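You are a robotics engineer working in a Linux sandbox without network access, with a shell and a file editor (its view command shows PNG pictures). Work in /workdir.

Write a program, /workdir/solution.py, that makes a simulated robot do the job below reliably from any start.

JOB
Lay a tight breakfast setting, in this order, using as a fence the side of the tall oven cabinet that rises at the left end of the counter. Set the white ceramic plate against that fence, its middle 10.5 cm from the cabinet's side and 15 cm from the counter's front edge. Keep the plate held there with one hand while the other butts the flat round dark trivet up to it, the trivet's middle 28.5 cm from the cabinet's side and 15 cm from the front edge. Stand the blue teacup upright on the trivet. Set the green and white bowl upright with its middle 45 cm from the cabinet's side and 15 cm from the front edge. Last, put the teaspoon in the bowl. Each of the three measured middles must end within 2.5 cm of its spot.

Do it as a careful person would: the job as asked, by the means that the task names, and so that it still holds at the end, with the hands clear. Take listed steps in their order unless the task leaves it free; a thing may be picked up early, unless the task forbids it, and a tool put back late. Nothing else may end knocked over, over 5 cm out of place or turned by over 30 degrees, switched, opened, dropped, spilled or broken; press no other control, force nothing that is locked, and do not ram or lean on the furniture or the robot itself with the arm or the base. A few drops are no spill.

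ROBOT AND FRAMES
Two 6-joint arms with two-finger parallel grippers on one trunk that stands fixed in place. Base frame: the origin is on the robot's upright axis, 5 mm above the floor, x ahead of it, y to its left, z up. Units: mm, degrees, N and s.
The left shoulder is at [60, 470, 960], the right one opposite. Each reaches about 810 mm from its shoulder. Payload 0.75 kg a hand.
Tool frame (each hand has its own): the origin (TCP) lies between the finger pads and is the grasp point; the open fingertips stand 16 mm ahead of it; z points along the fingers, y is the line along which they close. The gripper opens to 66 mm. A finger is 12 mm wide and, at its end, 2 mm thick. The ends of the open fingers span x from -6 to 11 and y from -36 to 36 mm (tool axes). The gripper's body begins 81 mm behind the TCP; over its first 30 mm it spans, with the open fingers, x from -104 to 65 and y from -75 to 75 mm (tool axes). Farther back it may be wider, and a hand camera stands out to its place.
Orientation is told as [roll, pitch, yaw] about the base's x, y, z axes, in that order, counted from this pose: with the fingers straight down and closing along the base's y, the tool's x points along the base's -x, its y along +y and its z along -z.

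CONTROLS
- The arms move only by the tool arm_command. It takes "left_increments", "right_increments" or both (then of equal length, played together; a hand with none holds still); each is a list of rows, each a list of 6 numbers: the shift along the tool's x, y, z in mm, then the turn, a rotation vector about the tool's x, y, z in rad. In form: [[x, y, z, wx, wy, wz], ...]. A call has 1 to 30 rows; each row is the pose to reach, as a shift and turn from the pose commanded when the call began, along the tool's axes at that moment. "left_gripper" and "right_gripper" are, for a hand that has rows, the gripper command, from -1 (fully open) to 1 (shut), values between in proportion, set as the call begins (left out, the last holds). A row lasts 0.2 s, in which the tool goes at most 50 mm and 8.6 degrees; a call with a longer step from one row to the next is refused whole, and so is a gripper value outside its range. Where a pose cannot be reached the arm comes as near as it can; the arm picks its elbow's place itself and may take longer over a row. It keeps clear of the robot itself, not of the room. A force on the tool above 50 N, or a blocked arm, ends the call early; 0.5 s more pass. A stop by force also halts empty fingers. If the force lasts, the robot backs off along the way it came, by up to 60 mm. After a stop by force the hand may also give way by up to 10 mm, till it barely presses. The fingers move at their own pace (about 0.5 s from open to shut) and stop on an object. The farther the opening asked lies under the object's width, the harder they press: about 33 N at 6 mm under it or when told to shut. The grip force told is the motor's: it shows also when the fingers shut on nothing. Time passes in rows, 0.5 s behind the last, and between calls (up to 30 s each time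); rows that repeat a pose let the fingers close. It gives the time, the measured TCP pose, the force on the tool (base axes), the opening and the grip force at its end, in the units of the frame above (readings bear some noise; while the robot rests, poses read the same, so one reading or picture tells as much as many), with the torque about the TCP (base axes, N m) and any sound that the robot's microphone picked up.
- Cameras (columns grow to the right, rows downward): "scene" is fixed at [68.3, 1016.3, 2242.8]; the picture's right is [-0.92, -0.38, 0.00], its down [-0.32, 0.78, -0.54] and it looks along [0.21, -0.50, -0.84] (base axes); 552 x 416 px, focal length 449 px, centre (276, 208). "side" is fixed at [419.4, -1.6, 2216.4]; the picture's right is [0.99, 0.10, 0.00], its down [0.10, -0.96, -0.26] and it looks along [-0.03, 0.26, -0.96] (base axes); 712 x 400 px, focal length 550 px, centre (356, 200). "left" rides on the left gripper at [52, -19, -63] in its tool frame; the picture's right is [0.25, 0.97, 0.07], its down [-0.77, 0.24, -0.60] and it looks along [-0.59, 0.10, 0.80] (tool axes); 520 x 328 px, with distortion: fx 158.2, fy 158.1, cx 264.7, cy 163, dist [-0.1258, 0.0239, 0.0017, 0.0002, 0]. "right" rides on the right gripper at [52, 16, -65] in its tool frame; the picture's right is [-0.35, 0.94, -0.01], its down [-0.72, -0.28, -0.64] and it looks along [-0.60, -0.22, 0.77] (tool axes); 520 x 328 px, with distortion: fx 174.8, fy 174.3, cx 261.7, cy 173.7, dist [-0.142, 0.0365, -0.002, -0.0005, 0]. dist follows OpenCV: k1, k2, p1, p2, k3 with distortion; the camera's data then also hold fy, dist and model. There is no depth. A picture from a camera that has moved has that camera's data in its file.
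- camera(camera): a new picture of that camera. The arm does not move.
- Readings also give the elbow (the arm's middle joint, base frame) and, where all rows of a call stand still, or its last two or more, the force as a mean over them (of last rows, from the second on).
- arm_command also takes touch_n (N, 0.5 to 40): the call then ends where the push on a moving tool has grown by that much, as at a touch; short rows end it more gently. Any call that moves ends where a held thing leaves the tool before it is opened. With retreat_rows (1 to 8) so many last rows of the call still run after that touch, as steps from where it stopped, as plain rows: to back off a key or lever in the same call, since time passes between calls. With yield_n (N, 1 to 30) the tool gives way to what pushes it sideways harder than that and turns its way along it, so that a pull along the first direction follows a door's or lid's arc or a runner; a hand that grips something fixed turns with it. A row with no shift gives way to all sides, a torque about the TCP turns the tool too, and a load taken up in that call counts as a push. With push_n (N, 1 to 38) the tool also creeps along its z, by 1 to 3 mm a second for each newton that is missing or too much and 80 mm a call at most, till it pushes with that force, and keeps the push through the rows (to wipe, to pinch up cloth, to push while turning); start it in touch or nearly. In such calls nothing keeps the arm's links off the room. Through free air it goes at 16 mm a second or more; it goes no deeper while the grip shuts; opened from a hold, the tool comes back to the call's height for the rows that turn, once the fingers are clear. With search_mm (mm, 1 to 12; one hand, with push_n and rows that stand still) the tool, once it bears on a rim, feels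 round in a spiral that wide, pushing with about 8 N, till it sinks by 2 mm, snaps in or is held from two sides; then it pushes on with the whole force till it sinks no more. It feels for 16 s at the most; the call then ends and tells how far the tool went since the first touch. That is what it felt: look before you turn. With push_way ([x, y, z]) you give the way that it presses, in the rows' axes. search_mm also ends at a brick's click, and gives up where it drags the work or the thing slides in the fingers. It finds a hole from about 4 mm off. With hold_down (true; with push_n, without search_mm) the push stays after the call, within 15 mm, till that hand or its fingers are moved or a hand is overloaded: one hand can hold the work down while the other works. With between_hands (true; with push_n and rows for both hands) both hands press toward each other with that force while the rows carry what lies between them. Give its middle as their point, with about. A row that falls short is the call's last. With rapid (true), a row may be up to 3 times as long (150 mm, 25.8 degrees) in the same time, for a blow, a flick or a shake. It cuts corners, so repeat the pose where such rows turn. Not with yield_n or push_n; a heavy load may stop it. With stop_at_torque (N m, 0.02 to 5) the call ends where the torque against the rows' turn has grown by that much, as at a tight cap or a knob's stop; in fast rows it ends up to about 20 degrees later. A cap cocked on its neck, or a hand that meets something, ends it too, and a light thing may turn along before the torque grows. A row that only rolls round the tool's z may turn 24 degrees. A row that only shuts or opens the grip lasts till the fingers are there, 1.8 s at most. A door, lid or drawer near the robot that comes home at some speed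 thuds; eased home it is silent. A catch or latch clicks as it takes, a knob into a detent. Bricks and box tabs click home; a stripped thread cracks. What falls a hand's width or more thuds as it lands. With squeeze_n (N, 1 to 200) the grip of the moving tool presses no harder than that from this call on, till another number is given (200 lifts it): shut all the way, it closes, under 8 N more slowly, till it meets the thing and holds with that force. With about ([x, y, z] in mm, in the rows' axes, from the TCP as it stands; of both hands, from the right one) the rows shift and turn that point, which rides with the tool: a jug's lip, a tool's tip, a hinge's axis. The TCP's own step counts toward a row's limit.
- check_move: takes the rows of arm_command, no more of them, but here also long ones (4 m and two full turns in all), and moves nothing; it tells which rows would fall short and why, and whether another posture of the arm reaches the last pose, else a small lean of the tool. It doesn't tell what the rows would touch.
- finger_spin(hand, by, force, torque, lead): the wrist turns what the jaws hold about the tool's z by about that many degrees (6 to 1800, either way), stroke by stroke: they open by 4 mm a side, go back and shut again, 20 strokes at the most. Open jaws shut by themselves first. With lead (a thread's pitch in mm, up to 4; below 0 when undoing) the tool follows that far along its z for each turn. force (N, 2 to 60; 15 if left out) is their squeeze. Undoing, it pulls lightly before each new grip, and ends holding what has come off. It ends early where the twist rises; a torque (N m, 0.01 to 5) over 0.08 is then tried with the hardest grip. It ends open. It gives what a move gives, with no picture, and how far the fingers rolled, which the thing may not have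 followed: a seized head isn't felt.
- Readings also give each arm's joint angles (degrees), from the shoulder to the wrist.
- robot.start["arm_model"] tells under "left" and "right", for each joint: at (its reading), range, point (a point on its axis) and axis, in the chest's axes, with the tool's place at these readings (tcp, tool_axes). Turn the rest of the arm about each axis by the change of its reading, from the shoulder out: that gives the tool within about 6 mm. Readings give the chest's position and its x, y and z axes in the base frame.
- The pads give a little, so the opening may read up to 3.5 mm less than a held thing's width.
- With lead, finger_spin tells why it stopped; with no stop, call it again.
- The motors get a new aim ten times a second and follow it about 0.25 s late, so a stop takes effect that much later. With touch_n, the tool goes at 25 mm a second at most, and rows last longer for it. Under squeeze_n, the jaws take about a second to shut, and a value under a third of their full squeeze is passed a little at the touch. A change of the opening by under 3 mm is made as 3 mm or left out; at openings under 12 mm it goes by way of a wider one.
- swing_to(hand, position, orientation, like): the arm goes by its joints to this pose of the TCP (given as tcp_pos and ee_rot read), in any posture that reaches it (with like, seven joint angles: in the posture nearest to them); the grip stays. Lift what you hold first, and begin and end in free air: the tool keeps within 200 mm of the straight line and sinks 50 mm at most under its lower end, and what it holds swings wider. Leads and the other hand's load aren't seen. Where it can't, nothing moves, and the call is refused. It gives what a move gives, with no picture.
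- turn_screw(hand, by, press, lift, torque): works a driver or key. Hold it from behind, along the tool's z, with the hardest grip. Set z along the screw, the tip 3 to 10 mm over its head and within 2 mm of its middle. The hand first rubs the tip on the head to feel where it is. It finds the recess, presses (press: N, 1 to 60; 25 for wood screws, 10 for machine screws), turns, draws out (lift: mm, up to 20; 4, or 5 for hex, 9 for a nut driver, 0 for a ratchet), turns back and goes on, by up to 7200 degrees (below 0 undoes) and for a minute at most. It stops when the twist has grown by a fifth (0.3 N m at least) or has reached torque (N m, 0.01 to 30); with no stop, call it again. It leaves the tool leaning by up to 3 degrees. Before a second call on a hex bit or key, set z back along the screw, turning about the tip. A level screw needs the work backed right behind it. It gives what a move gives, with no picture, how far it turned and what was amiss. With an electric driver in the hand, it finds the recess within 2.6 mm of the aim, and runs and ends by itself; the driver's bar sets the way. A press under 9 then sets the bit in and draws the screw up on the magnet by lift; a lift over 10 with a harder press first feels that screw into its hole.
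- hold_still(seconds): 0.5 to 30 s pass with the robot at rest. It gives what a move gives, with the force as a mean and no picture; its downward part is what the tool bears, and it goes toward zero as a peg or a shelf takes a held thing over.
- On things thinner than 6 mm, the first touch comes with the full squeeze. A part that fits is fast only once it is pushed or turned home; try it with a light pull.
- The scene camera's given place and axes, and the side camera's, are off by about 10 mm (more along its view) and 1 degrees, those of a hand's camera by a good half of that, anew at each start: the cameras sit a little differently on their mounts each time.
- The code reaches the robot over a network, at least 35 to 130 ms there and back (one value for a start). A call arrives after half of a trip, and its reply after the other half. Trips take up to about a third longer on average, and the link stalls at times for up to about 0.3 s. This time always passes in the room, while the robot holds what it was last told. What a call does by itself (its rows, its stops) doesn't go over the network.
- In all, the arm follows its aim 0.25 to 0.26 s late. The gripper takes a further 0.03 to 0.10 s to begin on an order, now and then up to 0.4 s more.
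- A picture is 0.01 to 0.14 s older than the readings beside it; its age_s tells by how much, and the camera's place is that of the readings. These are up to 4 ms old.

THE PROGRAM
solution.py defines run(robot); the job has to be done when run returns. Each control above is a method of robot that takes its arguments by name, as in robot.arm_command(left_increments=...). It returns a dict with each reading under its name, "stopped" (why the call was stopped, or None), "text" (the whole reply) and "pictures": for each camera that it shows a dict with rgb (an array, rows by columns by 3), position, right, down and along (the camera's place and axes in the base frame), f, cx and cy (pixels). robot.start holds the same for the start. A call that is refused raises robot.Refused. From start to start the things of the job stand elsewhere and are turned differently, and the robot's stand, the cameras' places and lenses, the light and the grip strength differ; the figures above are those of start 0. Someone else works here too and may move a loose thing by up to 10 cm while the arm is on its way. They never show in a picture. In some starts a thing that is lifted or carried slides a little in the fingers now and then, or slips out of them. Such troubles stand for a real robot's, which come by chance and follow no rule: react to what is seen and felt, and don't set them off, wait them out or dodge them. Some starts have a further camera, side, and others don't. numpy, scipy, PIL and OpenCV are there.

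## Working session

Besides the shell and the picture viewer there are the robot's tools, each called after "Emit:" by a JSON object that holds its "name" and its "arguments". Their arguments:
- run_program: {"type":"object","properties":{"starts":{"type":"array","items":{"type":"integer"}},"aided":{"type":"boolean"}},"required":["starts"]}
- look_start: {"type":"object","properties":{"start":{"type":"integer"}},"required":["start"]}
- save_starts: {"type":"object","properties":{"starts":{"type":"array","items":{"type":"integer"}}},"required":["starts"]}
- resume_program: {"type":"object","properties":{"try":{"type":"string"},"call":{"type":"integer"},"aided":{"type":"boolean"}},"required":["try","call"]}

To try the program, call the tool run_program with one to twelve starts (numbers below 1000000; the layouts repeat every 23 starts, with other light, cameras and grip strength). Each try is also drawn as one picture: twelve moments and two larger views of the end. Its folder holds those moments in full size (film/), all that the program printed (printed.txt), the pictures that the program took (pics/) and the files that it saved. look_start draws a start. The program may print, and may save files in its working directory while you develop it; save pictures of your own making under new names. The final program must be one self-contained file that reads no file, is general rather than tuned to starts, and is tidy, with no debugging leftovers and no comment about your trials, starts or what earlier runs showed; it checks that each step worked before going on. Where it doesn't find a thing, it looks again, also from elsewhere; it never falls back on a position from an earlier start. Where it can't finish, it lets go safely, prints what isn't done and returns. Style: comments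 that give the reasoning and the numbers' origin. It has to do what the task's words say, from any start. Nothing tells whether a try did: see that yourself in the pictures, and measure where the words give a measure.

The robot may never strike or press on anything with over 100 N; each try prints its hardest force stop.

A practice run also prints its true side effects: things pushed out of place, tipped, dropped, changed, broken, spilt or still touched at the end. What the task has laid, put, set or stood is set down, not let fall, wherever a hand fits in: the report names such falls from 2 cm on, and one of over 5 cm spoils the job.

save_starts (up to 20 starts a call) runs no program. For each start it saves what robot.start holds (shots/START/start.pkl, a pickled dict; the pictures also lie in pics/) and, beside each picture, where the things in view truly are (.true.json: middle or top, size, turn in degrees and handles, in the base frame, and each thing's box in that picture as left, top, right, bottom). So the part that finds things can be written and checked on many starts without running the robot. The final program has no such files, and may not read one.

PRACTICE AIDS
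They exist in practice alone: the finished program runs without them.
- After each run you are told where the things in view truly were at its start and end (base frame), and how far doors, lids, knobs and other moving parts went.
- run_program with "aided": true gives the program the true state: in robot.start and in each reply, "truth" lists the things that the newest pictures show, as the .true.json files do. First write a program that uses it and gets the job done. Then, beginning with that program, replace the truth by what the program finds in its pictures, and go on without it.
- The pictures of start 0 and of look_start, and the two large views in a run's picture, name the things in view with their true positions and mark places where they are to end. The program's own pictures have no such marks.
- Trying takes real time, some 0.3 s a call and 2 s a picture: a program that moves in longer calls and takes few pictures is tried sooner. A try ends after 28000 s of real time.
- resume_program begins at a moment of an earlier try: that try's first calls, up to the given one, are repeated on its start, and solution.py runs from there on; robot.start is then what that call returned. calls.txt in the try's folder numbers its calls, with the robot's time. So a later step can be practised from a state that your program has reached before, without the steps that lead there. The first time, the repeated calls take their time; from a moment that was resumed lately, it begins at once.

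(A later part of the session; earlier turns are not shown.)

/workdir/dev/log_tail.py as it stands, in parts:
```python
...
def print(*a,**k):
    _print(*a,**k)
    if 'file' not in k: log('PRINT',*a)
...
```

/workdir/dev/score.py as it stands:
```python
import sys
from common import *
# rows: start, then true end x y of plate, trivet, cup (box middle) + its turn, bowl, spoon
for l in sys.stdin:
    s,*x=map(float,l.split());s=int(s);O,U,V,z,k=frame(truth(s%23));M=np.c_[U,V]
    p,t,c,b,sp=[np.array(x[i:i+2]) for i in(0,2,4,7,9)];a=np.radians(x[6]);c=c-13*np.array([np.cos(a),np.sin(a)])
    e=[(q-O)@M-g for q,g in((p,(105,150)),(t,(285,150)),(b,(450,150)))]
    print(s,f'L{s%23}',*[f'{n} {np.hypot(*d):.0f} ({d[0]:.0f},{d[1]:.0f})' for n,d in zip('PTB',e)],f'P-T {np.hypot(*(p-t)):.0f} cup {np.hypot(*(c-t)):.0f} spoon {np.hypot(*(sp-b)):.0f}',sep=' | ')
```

View /workdir/runs/039_start122/film.png

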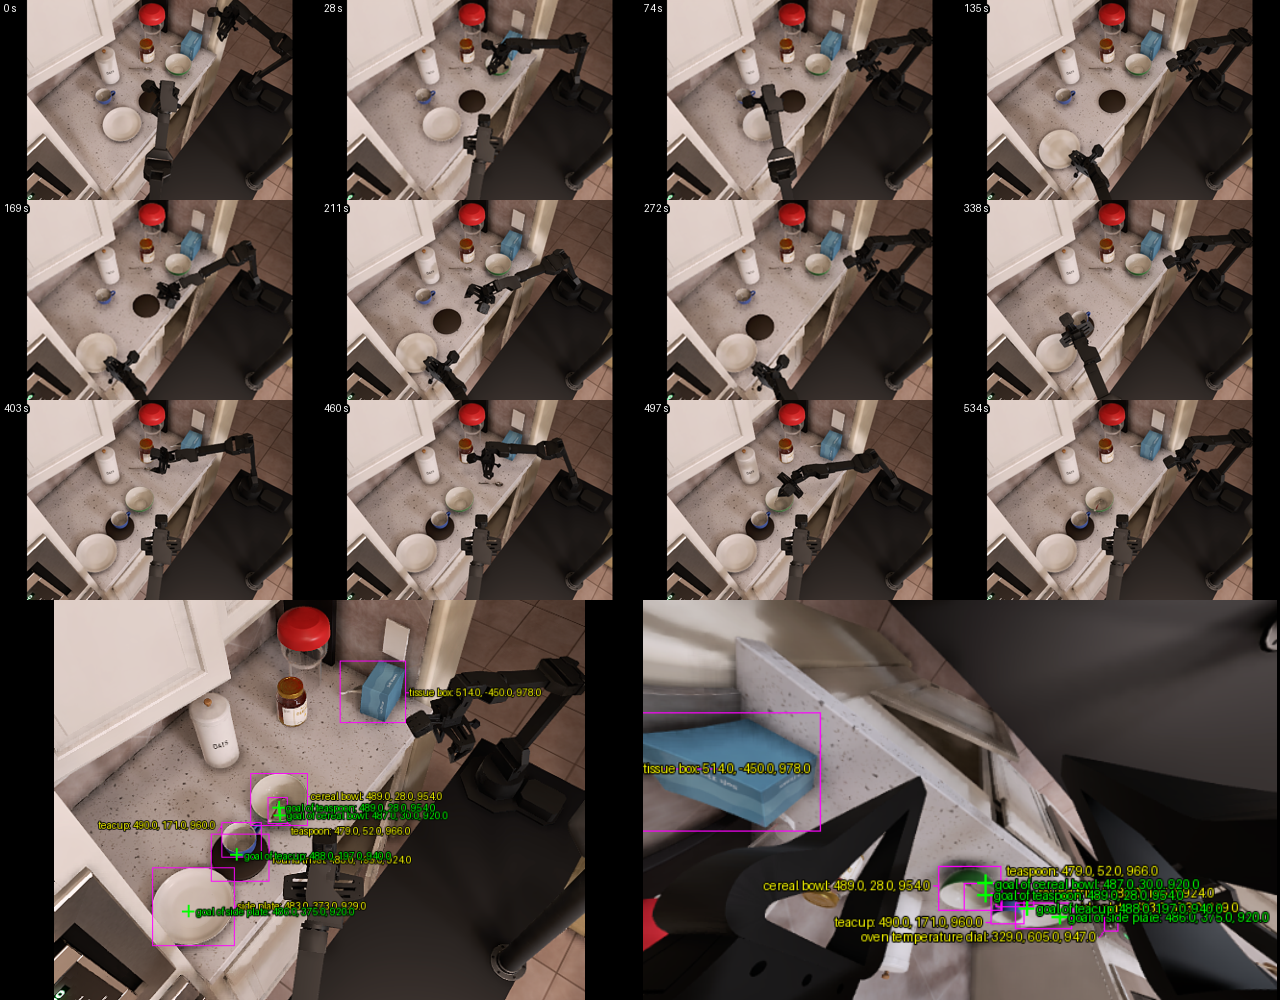

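View /workdir/runs/039_start120/film.png

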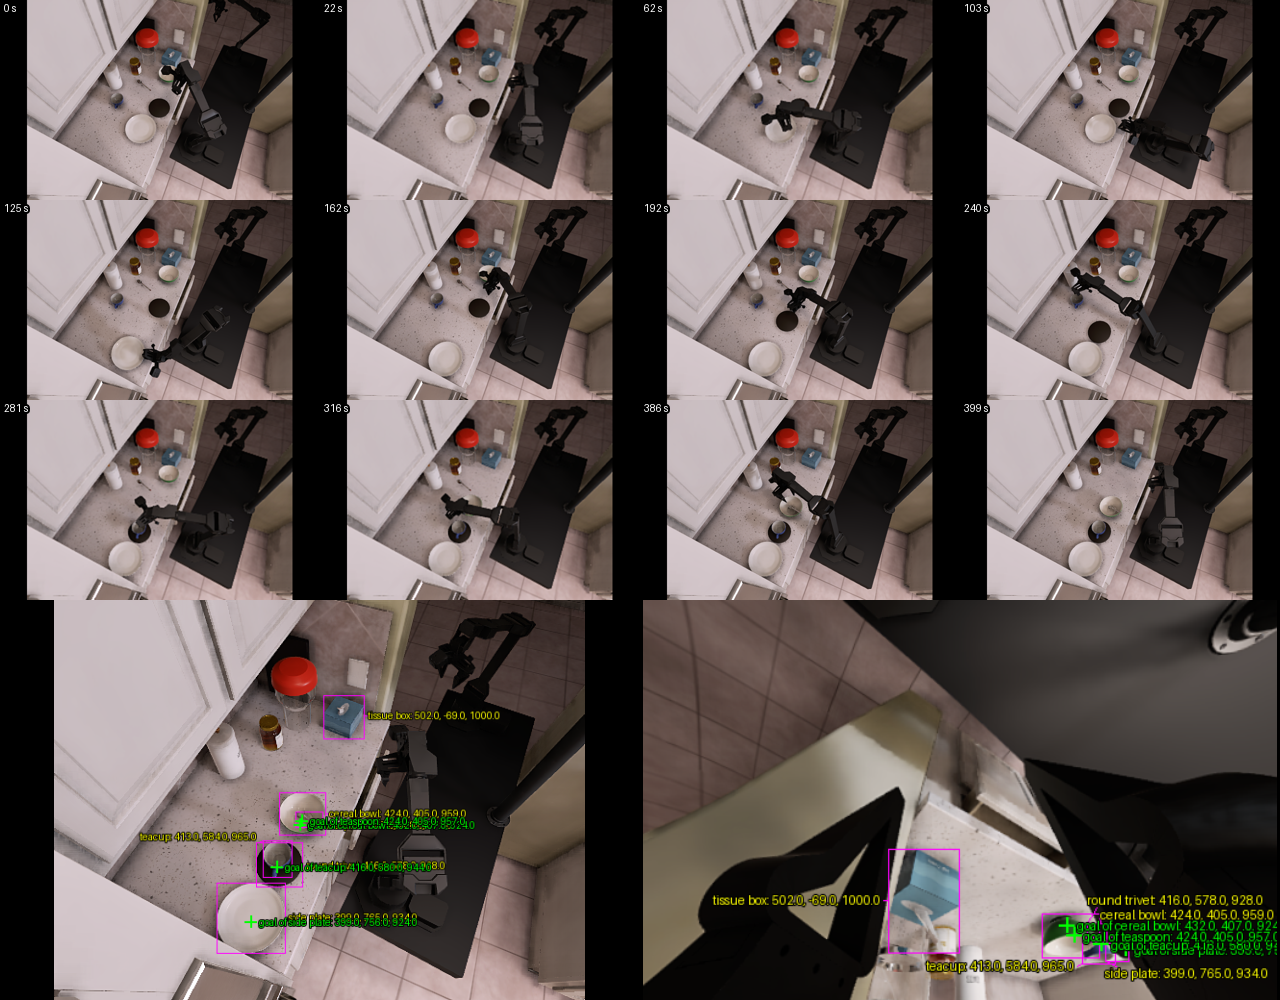

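Emit:
{"name": "run_program", "arguments": {"starts": [123,124,125,126,127,128]}}

```text
start 123: the program ran to its end; ended at 579 s after 348 calls; force stops 0; side effects: none; picture: runs/040_start123/film.png
truly, at the start (base frame, mm): side plate middle [550.0, 97.0, 932.0], turned -97.0 degrees; back counter top [644.0, 45.0, 922.0], turned -97.0 degrees; round trivet middle [477.0, -83.0, 927.0], turned -97.0 degrees; teacup middle [677.0, -129.0, 953.0], turned -154.0 degrees; cereal bowl middle [463.0, -307.0, 957.0], turned -102.0 degrees; teaspoon middle [641.0, -235.0, 929.0], turned -160.0 degrees; oven temperature dial middle [445.0, 538.0, 950.0], turned to 0.0 degrees (shut 0.0, open 280.0)
truly, at the end (base frame, mm): side plate middle [571.0, 301.0, 932.0], turned -100.0 degrees; back counter top [644.0, 45.0, 922.0], turned -97.0 degrees; round trivet middle [552.0, 123.0, 927.0], turned -97.0 degrees; teacup middle [548.0, 102.0, 963.0], turned -126.0 degrees; cereal bowl middle [534.0, -40.0, 957.0], turned -68.0 degrees; teaspoon middle [561.0, -43.0, 970.0], turned 173.0 degrees; oven temperature dial middle [445.0, 538.0, 950.0], turned to 0.0 degrees (shut 0.0, open 280.0)
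truly, parts that move: oven temperature dial turns from 0 (shut) to 280 (open) degrees: 0 at the start, 0 to 0 on the way, 0 at the end; second back drawer slides from 0 (shut) to 380 (open) mm: 0 at the start, 0 to 0 on the way, 0 at the end; first back drawer slides from 0 (shut) to 380 (open) mm: 0 at the start, 0 to 0 on the way, 0 at the end; microwave timer dial turns from 0 (shut) to 300 (open) degrees: 0 at the start, 0 to 0 on the way, 0 at the end
The setting is laid.

start 124: the program ran to its end; ended at 469 s after 298 calls; force stops 0; side effects: none; picture: runs/040_start124/film.png
truly, at the start (base frame, mm): side plate middle [499.0, 114.0, 926.0], turned -84.0 degrees; back counter top [603.0, 85.0, 916.0], turned -84.0 degrees; round trivet middle [469.0, -78.0, 920.0], turned -84.0 degrees; teacup middle [631.0, -36.0, 947.0], turned -97.0 degrees; cereal bowl middle [485.0, -291.0, 951.0], turned 24.0 degrees; teaspoon middle [658.0, -164.0, 923.0], turned -14.0 degrees
truly, at the end (base frame, mm): side plate middle [476.0, 318.0, 926.0], turned -86.0 degrees; back counter top [603.0, 85.0, 916.0], turned -84.0 degrees; round trivet middle [496.0, 141.0, 920.0], turned -90.0 degrees; teacup middle [499.0, 123.0, 957.0], turned -89.0 degrees; cereal bowl middle [511.0, -34.0, 951.0], turned 28.0 degrees; teaspoon middle [485.0, -39.0, 964.0], turned 13.0 degrees; oven temperature dial middle [296.0, 520.0, 944.0], turned to 0.0 degrees (shut 0.0, open 280.0)
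truly, parts that move: oven temperature dial turns from 0 (shut) to 280 (open) degrees: 0 at the start, 0 to 0 on the way, 0 at the end; second back drawer slides from 0 (shut) to 380 (open) mm: 0 at the start, 0 to 0 on the way, 0 at the end; first back drawer slides from 0 (shut) to 380 (open) mm: 0 at the start, 0 to 0 on the way, 0 at the end
Setback: the bowl is no longer seen where it was.
The setting is laid.

start 125: the program ran to its end; ended at 431 s after 278 calls; force stops 0; side effects: none; picture: runs/040_start125/film.png
truly, at the start (base frame, mm): side plate middle [458.0, 45.0, 903.0], turned -87.0 degrees; back counter top [558.0, 11.0, 893.0], turned -87.0 degrees; round trivet middle [418.0, -141.0, 897.0], turned -87.0 degrees; teacup middle [631.0, -1.0, 923.0], turned 82.0 degrees; cereal bowl middle [418.0, -328.0, 924.0], turned -62.0 degrees; teaspoon middle [598.0, -228.0, 899.0], turned 174.0 degrees; oven temperature dial middle [283.0, 455.0, 920.0], turned to 0.0 degrees (shut 0.0, open 280.0)
truly, at the end (base frame, mm): side plate middle [445.0, 247.0, 903.0], turned -89.0 degrees; back counter top [558.0, 11.0, 893.0], turned -87.0 degrees; round trivet middle [458.0, 66.0, 897.0], turned -87.0 degrees; teacup middle [465.0, 76.0, 933.0], turned 79.0 degrees; cereal bowl middle [473.0, -111.0, 924.0], turned -69.0 degrees; teaspoon middle [494.0, -121.0, 936.0], turned 157.0 degrees; microwave timer dial middle [285.0, 517.0, 1287.0], turned to 0.0 degrees (shut 0.0, open 300.0); oven temperature dial middle [283.0, 455.0, 920.0], turned to 0.0 degrees (shut 0.0, open 280.0)
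truly, parts that move: oven temperature dial turns from 0 (shut) to 280 (open) degrees: 0 at the start, 0 to 0 on the way, 0 at the end; microwave timer dial turns from 0 (shut) to 300 (open) degrees: 0 at the start, 0 to 0 on the way, 0 at the end; second back drawer slides from 0 (shut) to 373 (open) mm: 0 at the start, 0 to 0 on the way, 0 at the end; first back drawer slides from 0 (shut) to 373 (open) mm: 0 at the start, 0 to 0 on the way, 0 at the end
The setting is laid.

start 126: the program ran to its end; ended at 557 s after 361 calls; force stops 0; side effects: none; picture: runs/040_start126/film.png
truly, at the start (base frame, mm): side plate middle [471.0, 124.0, 922.0], turned -89.0 degrees; back counter top [572.0, 86.0, 912.0], turned -89.0 degrees; round trivet middle [424.0, -64.0, 917.0], turned -89.0 degrees; teacup middle [658.0, 87.0, 943.0], turned -139.0 degrees; cereal bowl middle [459.0, -251.0, 948.0], turned 178.0 degrees; teaspoon middle [622.0, -192.0, 920.0], turned 116.0 degrees
truly, at the end (base frame, mm): side plate middle [464.0, 329.0, 922.0], turned -90.0 degrees; back counter top [572.0, 86.0, 912.0], turned -89.0 degrees; round trivet middle [471.0, 149.0, 917.0], turned -91.0 degrees; teacup middle [470.0, 130.0, 953.0], turned -91.0 degrees; cereal bowl middle [469.0, -24.0, 948.0], turned 174.0 degrees; teaspoon middle [482.0, -48.0, 962.0], turned 128.0 degrees; oven temperature dial middle [306.0, 546.0, 940.0], turned to 0.0 degrees (shut 0.0, open 280.0); tissue box middle [479.0, -475.0, 989.0], turned -79.0 degrees
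truly, parts that move: oven temperature dial turns from 0 (shut) to 280 (open) degrees: 0 at the start, 0 to 0 on the way, 0 at the end; second back drawer slides from 0 (shut) to 380 (open) mm: 46.7 at the start, 46.7 to 46.7 on the way, 46.7 at the end; first back drawer slides from 0 (shut) to 380 (open) mm: 0 at the start, 0 to 0 on the way, 0 at the end; microwave timer dial turns from 0 (shut) to 300 (open) degrees: 0 at the start, 0 to 0 on the way, 0 at the end
Setback: the plate is no longer seen where it was.
Setback: the fingers have missed the spoon.
Setback: the fingers have missed the spoon.
The setting is laid.

start 127: the program ran to its end; ended at 423 s after 258 calls; force stops 0; side effects: none; picture: runs/040_start127/film.png
truly, at the start (base frame, mm): side plate middle [465.0, -51.0, 930.0], turned -96.0 degrees; back counter top [560.0, -101.0, 920.0], turned -96.0 degrees; round trivet middle [370.0, -250.0, 925.0], turned 82.0 degrees; teacup middle [636.0, -155.0, 951.0], turned 33.0 degrees; cereal bowl middle [363.0, -457.0, 952.0], turned 6.0 degrees; teaspoon middle [590.0, -317.0, 927.0], turned -18.0 degrees; microwave door middle [421.0, 744.0, 1314.0], turned to 0.0 degrees (shut 0.0, open 95.0); oven temperature dial middle [354.0, 389.0, 948.0], turned to 0.0 degrees (shut 0.0, open 280.0); lid middle [647.0, -449.0, 1038.0], turned -115.0 degrees; tissue box middle [351.0, -642.0, 996.0], turned -89.0 degrees; honey jar middle [647.0, -449.0, 981.0], turned -115.0 degrees
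truly, at the end (base frame, mm): side plate middle [485.0, 154.0, 930.0], turned -99.0 degrees; back counter top [560.0, -101.0, 920.0], turned -96.0 degrees; round trivet middle [472.0, -30.0, 925.0], turned 77.0 degrees; teacup middle [484.0, -23.0, 961.0], turned 35.0 degrees; cereal bowl middle [454.0, -202.0, 952.0], turned 6.0 degrees; teaspoon middle [426.0, -196.0, 965.0], turned -16.0 degrees; oven temperature dial middle [354.0, 389.0, 948.0], turned to 0.0 degrees (shut 0.0, open 280.0)
truly, parts that move: microwave door turns from 0 (shut) to 95 (open) degrees: 0 at the start, 0 to 0 on the way, 0 at the end; oven temperature dial turns from 0 (shut) to 280 (open) degrees: 0 at the start, 0 to 0 on the way, 0 at the end; second back drawer slides from 0 (shut) to 380 (open) mm: 0 at the start, 0 to 0 on the way, 0 at the end; first back drawer slides from 0 (shut) to 380 (open) mm: 0 at the start, 0 to 0 on the way, 0 at the end
Setback: the plate is no longer seen where it was.
The setting is laid.

start 128: the program ran to its end; ended at 572 s after 342 calls; force stops 0; side effects: none; picture: runs/040_start128/film.png
truly, at the start (base frame, mm): side plate middle [507.0, 111.0, 927.0], turned -84.0 degrees; back counter top [611.0, 81.0, 917.0], turned -84.0 degrees; round trivet middle [475.0, -80.0, 922.0], turned -84.0 degrees; teacup middle [657.0, -63.0, 948.0], turned 4.0 degrees; cereal bowl middle [467.0, -275.0, 953.0], turned 93.0 degrees; teaspoon middle [597.0, -189.0, 924.0], turned -79.0 degrees; microwave stop button middle [315.0, 613.0, 1243.0], slid to -0.0 (shut 0.0, open 2.0); oven temperature dial middle [310.0, 519.0, 945.0], turned to 0.0 degrees (shut 0.0, open 280.0)
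truly, at the end (base frame, mm): side plate middle [490.0, 316.0, 927.0], turned -90.0 degrees; back counter top [611.0, 81.0, 917.0], turned -84.0 degrees; round trivet middle [506.0, 136.0, 922.0], turned -85.0 degrees; teacup middle [513.0, 137.0, 958.0], turned 37.0 degrees; cereal bowl middle [524.0, -46.0, 953.0], turned 105.0 degrees; teaspoon middle [536.0, -22.0, 966.0], turned -120.0 degrees; oven temperature dial middle [310.0, 519.0, 945.0], turned to 0.0 degrees (shut 0.0, open 280.0)
truly, parts that move: microwave stop button slides from 0 (shut) to 2 (open) mm: -0 at the start, -0 to -0 on the way, -0 at the end; oven temperature dial turns from 0 (shut) to 280 (open) degrees: 0 at the start, 0 to 0 on the way, 0 at the end; second back drawer slides from 0 (shut) to 380 (open) mm: 0 at the start, 0 to 0 on the way, 0 at the end; first back drawer slides from 0 (shut) to 380 (open) mm: 0 at the start, 0 to 0 on the way, 0 at the end; microwave timer dial turns from 0 (shut) to 300 (open) degrees: 0 at the start, 0 to 0 on the way, 0 at the end
Setback: the fingers have missed the spoon.
The setting is laid.
```

```bash
cd /workdir/dev; python3 score.py <<'E'
123 571 301 552 123 548 102 -126 534 -40 561 -43
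124 476 318 496 141 499 123 -89 511 -34 485 -39
125 445 247 458 66 465 76 79 473 -111 494 -121
126 464 329 471 149 470 130 -91 469 -24 482 -48
127 485 154 472 -30 484 -23 35 454 -202 426 -196
128 490 316 506 136 513 137 37 524 -46 536 -22
E
cd ..; grep -H . runs/03[789]_start1*/printed.txt runs/040_*/printed.txt | grep -v "The setting is laid"; cmp dev/final1.py solution.py && echo same; grep -nE "truth|open\(|DEBUG|imwrite|pickle|\.save\(" solution.py; sed -n 1,45p solution.py
```

```text
123 | L8 | P 11 (-10,-4) | T 11 (-11,-1) | B 12 (-12,1) | P-T 179 cup 11 spoon 27
124 | L9 | P 10 (-10,-2) | T 12 (-12,-1) | B 4 (-1,-4) | P-T 178 cup 6 spoon 26
125 | L10 | P 13 (-12,-5) | T 11 (-11,-1) | B 5 (2,5) | P-T 181 cup 5 spoon 23
126 | L11 | P 11 (-10,-4) | T 10 (-10,0) | B 5 (-2,-5) | P-T 180 cup 6 spoon 27
127 | L12 | P 11 (-11,-1) | T 8 (-6,5) | B 5 (2,5) | P-T 184 cup 1 spoon 29
128 | L13 | P 12 (-11,4) | T 11 (-11,1) | B 7 (7,0) | P-T 181 cup 8 spoon 27
runs/037_start101/printed.txt:Setback: the cup is no longer seen where it was.
runs/037_start101/printed.txt:Setback: the fingers have missed the cup.
runs/037_start106/printed.txt:Not done: holding the plate while the trivet was butted up to it: only the hand that held the plate can reach there.
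runs/038_start108/printed.txt:Not done: holding the plate while the trivet was butted up to it: only the hand that held the plate can reach there.
runs/038_start109/printed.txt:Setback: the cup is no longer seen where it was.
runs/038_start109/printed.txt:Not done: holding the plate while the trivet was butted up to it: only the hand that held the plate can reach there.
runs/038_start114/printed.txt:Setback: the bowl is no longer seen where it was.
runs/038_start115/printed.txt:Not done: holding the plate while the trivet was butted up to it: only the hand that held the plate can reach there.
runs/039_start120/printed.txt:Not done: holding the plate while the trivet was butted up to it: only the hand that held the plate can reach there.
runs/040_start124/printed.txt:Setback: the bowl is no longer seen where it was.
runs/040_start126/printed.txt:Setback: the plate is no longer seen where it was.
runs/040_start126/printed.txt:Setback: the fingers have missed the spoon.
runs/040_start126/printed.txt:Setback: the fingers have missed the spoon.
runs/040_start127/printed.txt:Setback: the plate is no longer seen where it was.
runs/040_start128/printed.txt:Setback: the fingers have missed the spoon.
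same
147:    itself), mount the camera's pose on it, and error the step from given to the truth.
"""Lay a breakfast setting against the oven cabinet: plate, trivet, cup, bowl and spoon.

The arms' readings are some millimetres and degrees off, and their force readings are mostly
friction, so the work is done by sight:

1. The hands look over the counter. Its specks make a map that ties all pictures together and
   gives the top's height; the front edge and the cabinet's side are then found in that map.
2. Each later picture from a hand is matched to the map, which tells where that hand truly is.
3. For each step, many grips are rated by reach and room, and the best is used. The thing is
   looked at again just before the fingers go down, and once more when they have let go.
4. The next step is always the first whose thing isn't seen in its place. That also covers
   things that slip or that someone moves.

Lengths are in mm, angles in degrees, and poses are 4 x 4 matrices in the base frame.
"""
import itertools
from dataclasses import dataclass, replace

import cv2
import numpy as np
from scipy import ndimage
from scipy.optimize import least_squares
from scipy.spatial.distance import cdist
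from scipy.spatial.transform import Rotation

UP = np.array([0.0, 0.0, 1.0])
FINGERS_DOWN = np.diag([-1.0, 1.0, -1.0])  # tool axes at roll = pitch = yaw = 0


class Setback(Exception):
    """An attempt went wrong, but another may succeed."""


class Trouble(Exception):
    """The job can't be finished."""


def unit(v):
    return np.asarray(v, float) / np.linalg.norm(v)


def heading(degrees):
    return np.array([np.cos(np.radians(degrees)), np.sin(np.radians(degrees)), 0.0])
```

View /workdir/runs/040_start126/film.png

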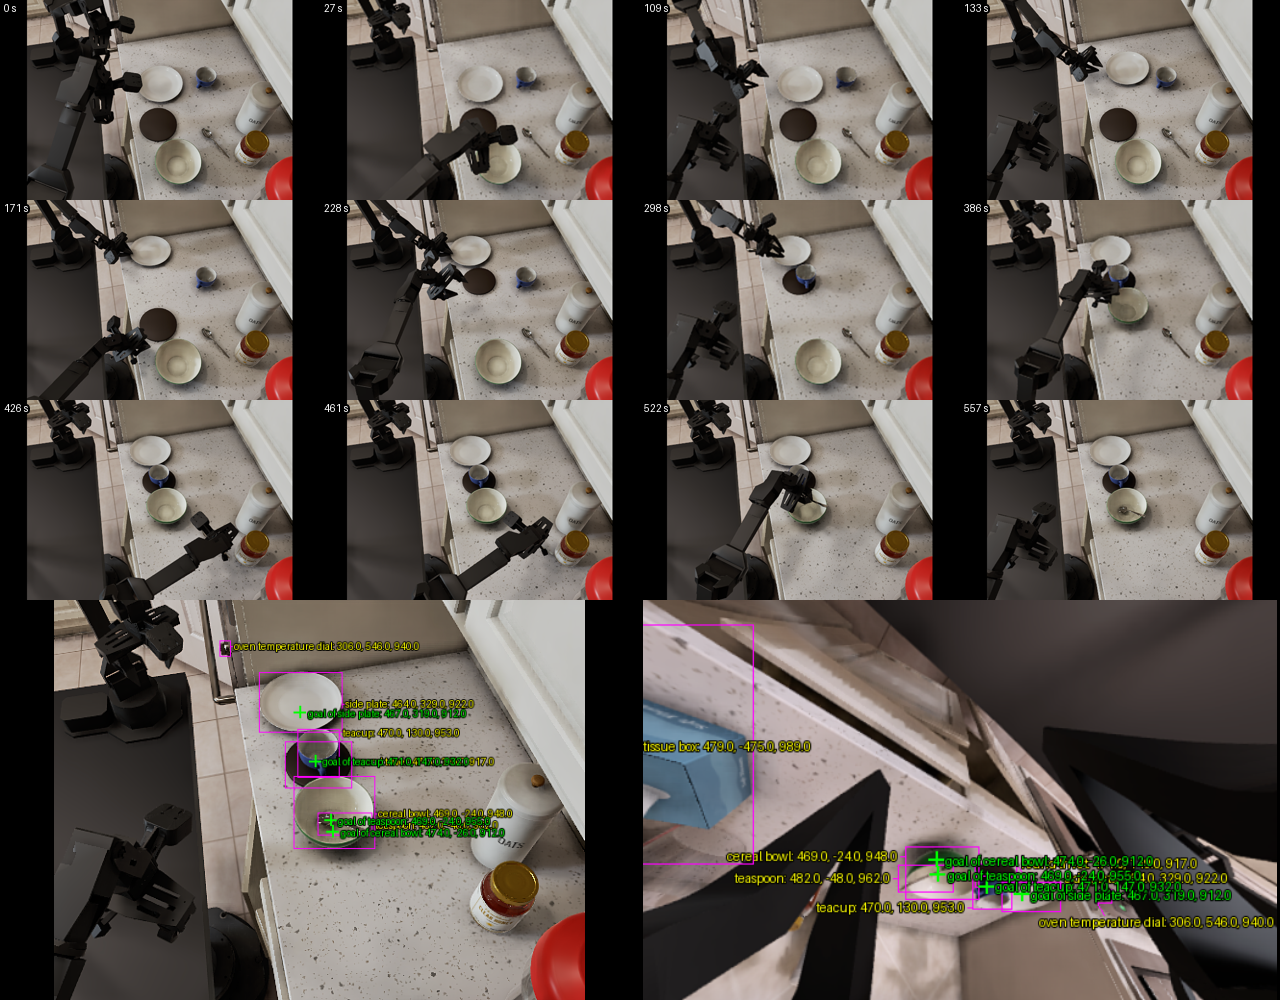

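View /workdir/runs/040_start128/film.png

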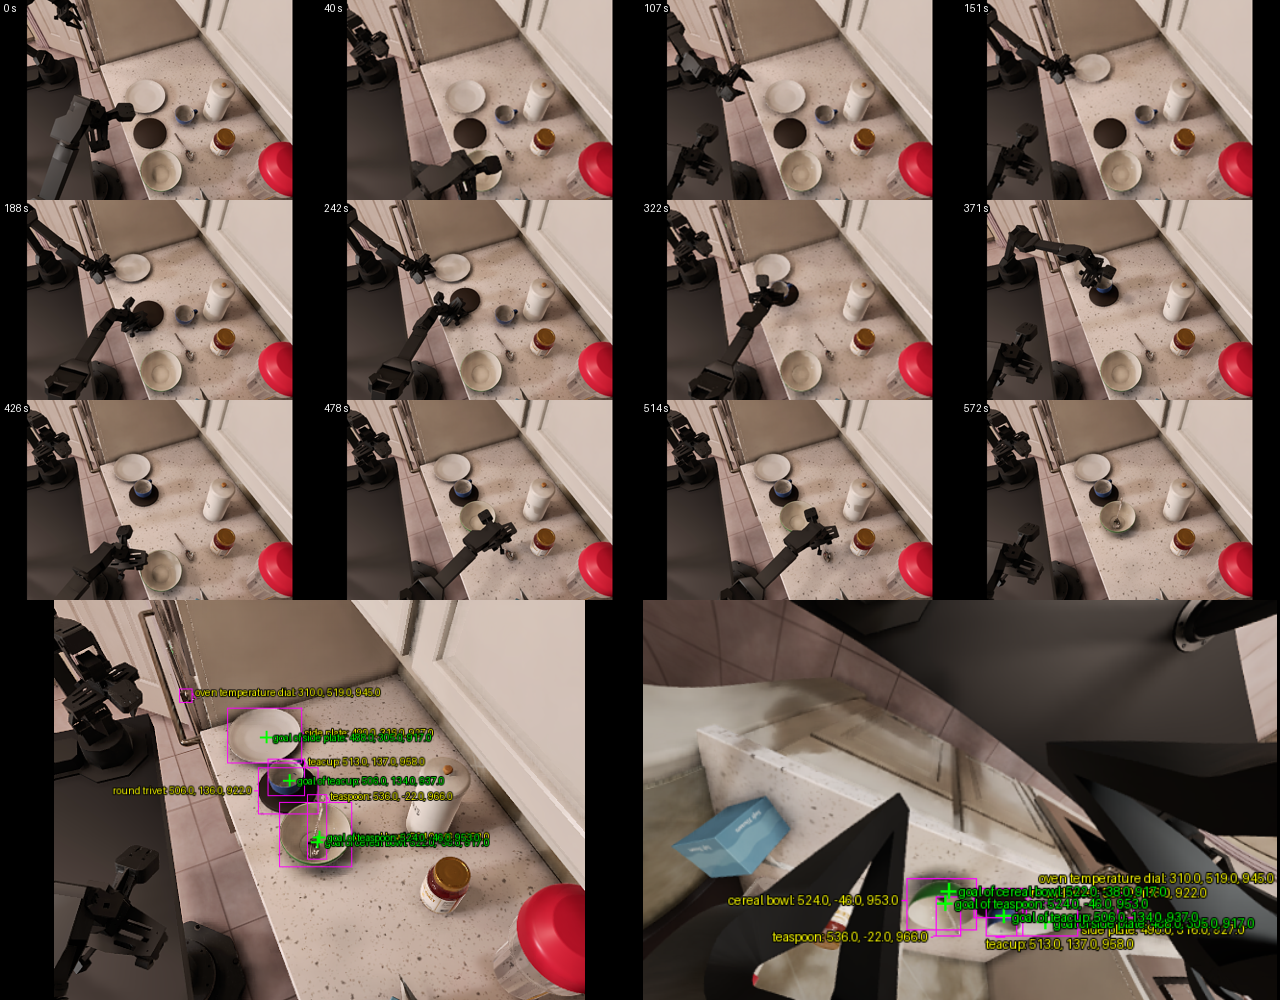

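View /workdir/runs/040_start123/film.png

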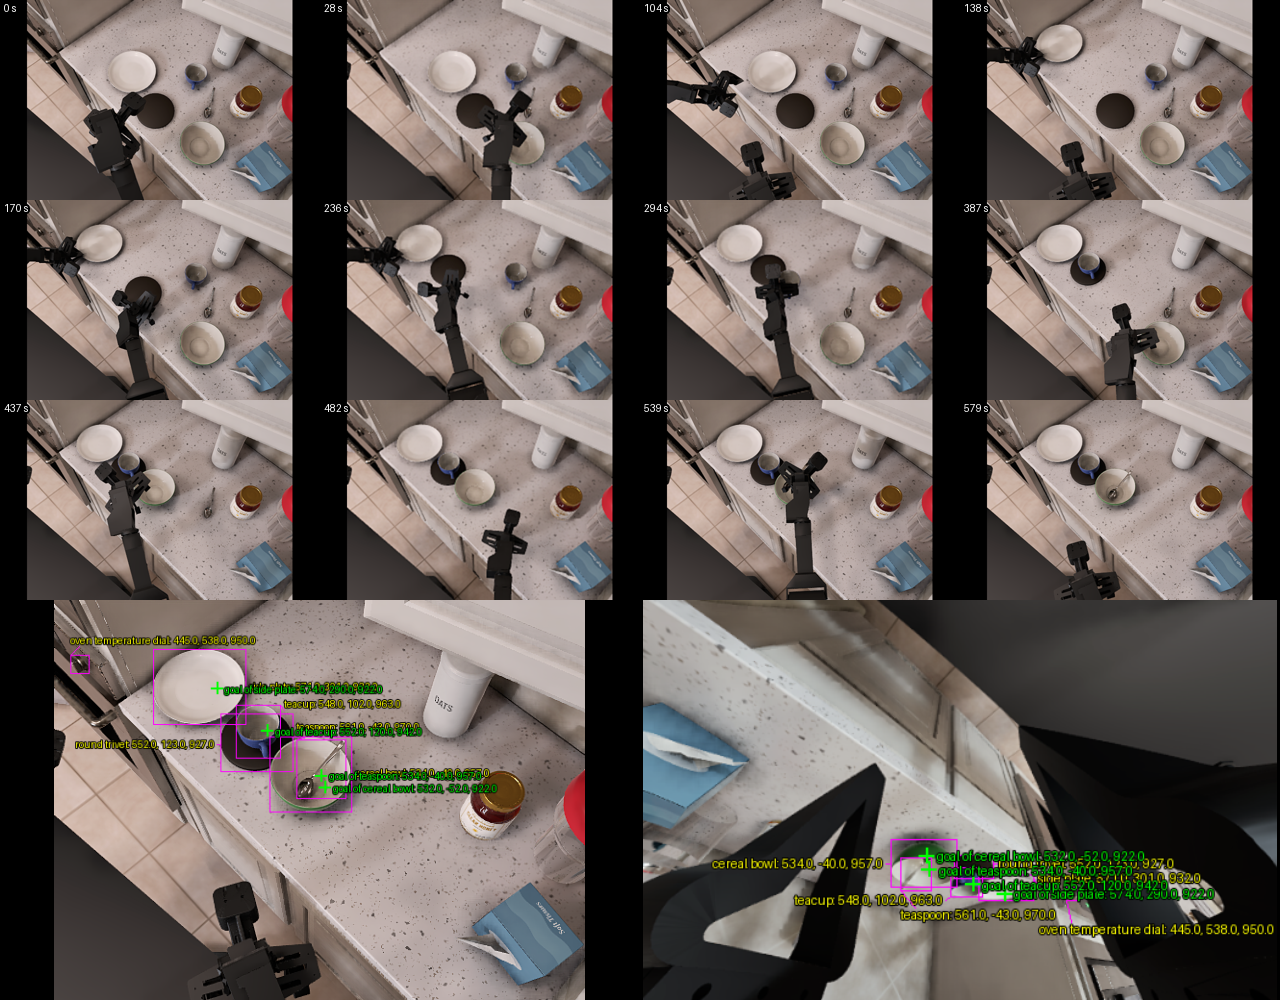

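```bash
cd /workdir; cmp dev/final1.py solution.py && echo "same as the tested build"; python3 -c "import solution; print(callable(solution.run))"; for f in runs/03[789]_start1*/printed.txt runs/040_*/printed.txt; do tail -n1 $f; done | cut -c1-40 | sort | uniq -c
```

```text
same as the tested build
True
      5 Not done: holding the plate while the tr
     24 The setting is laid.
```

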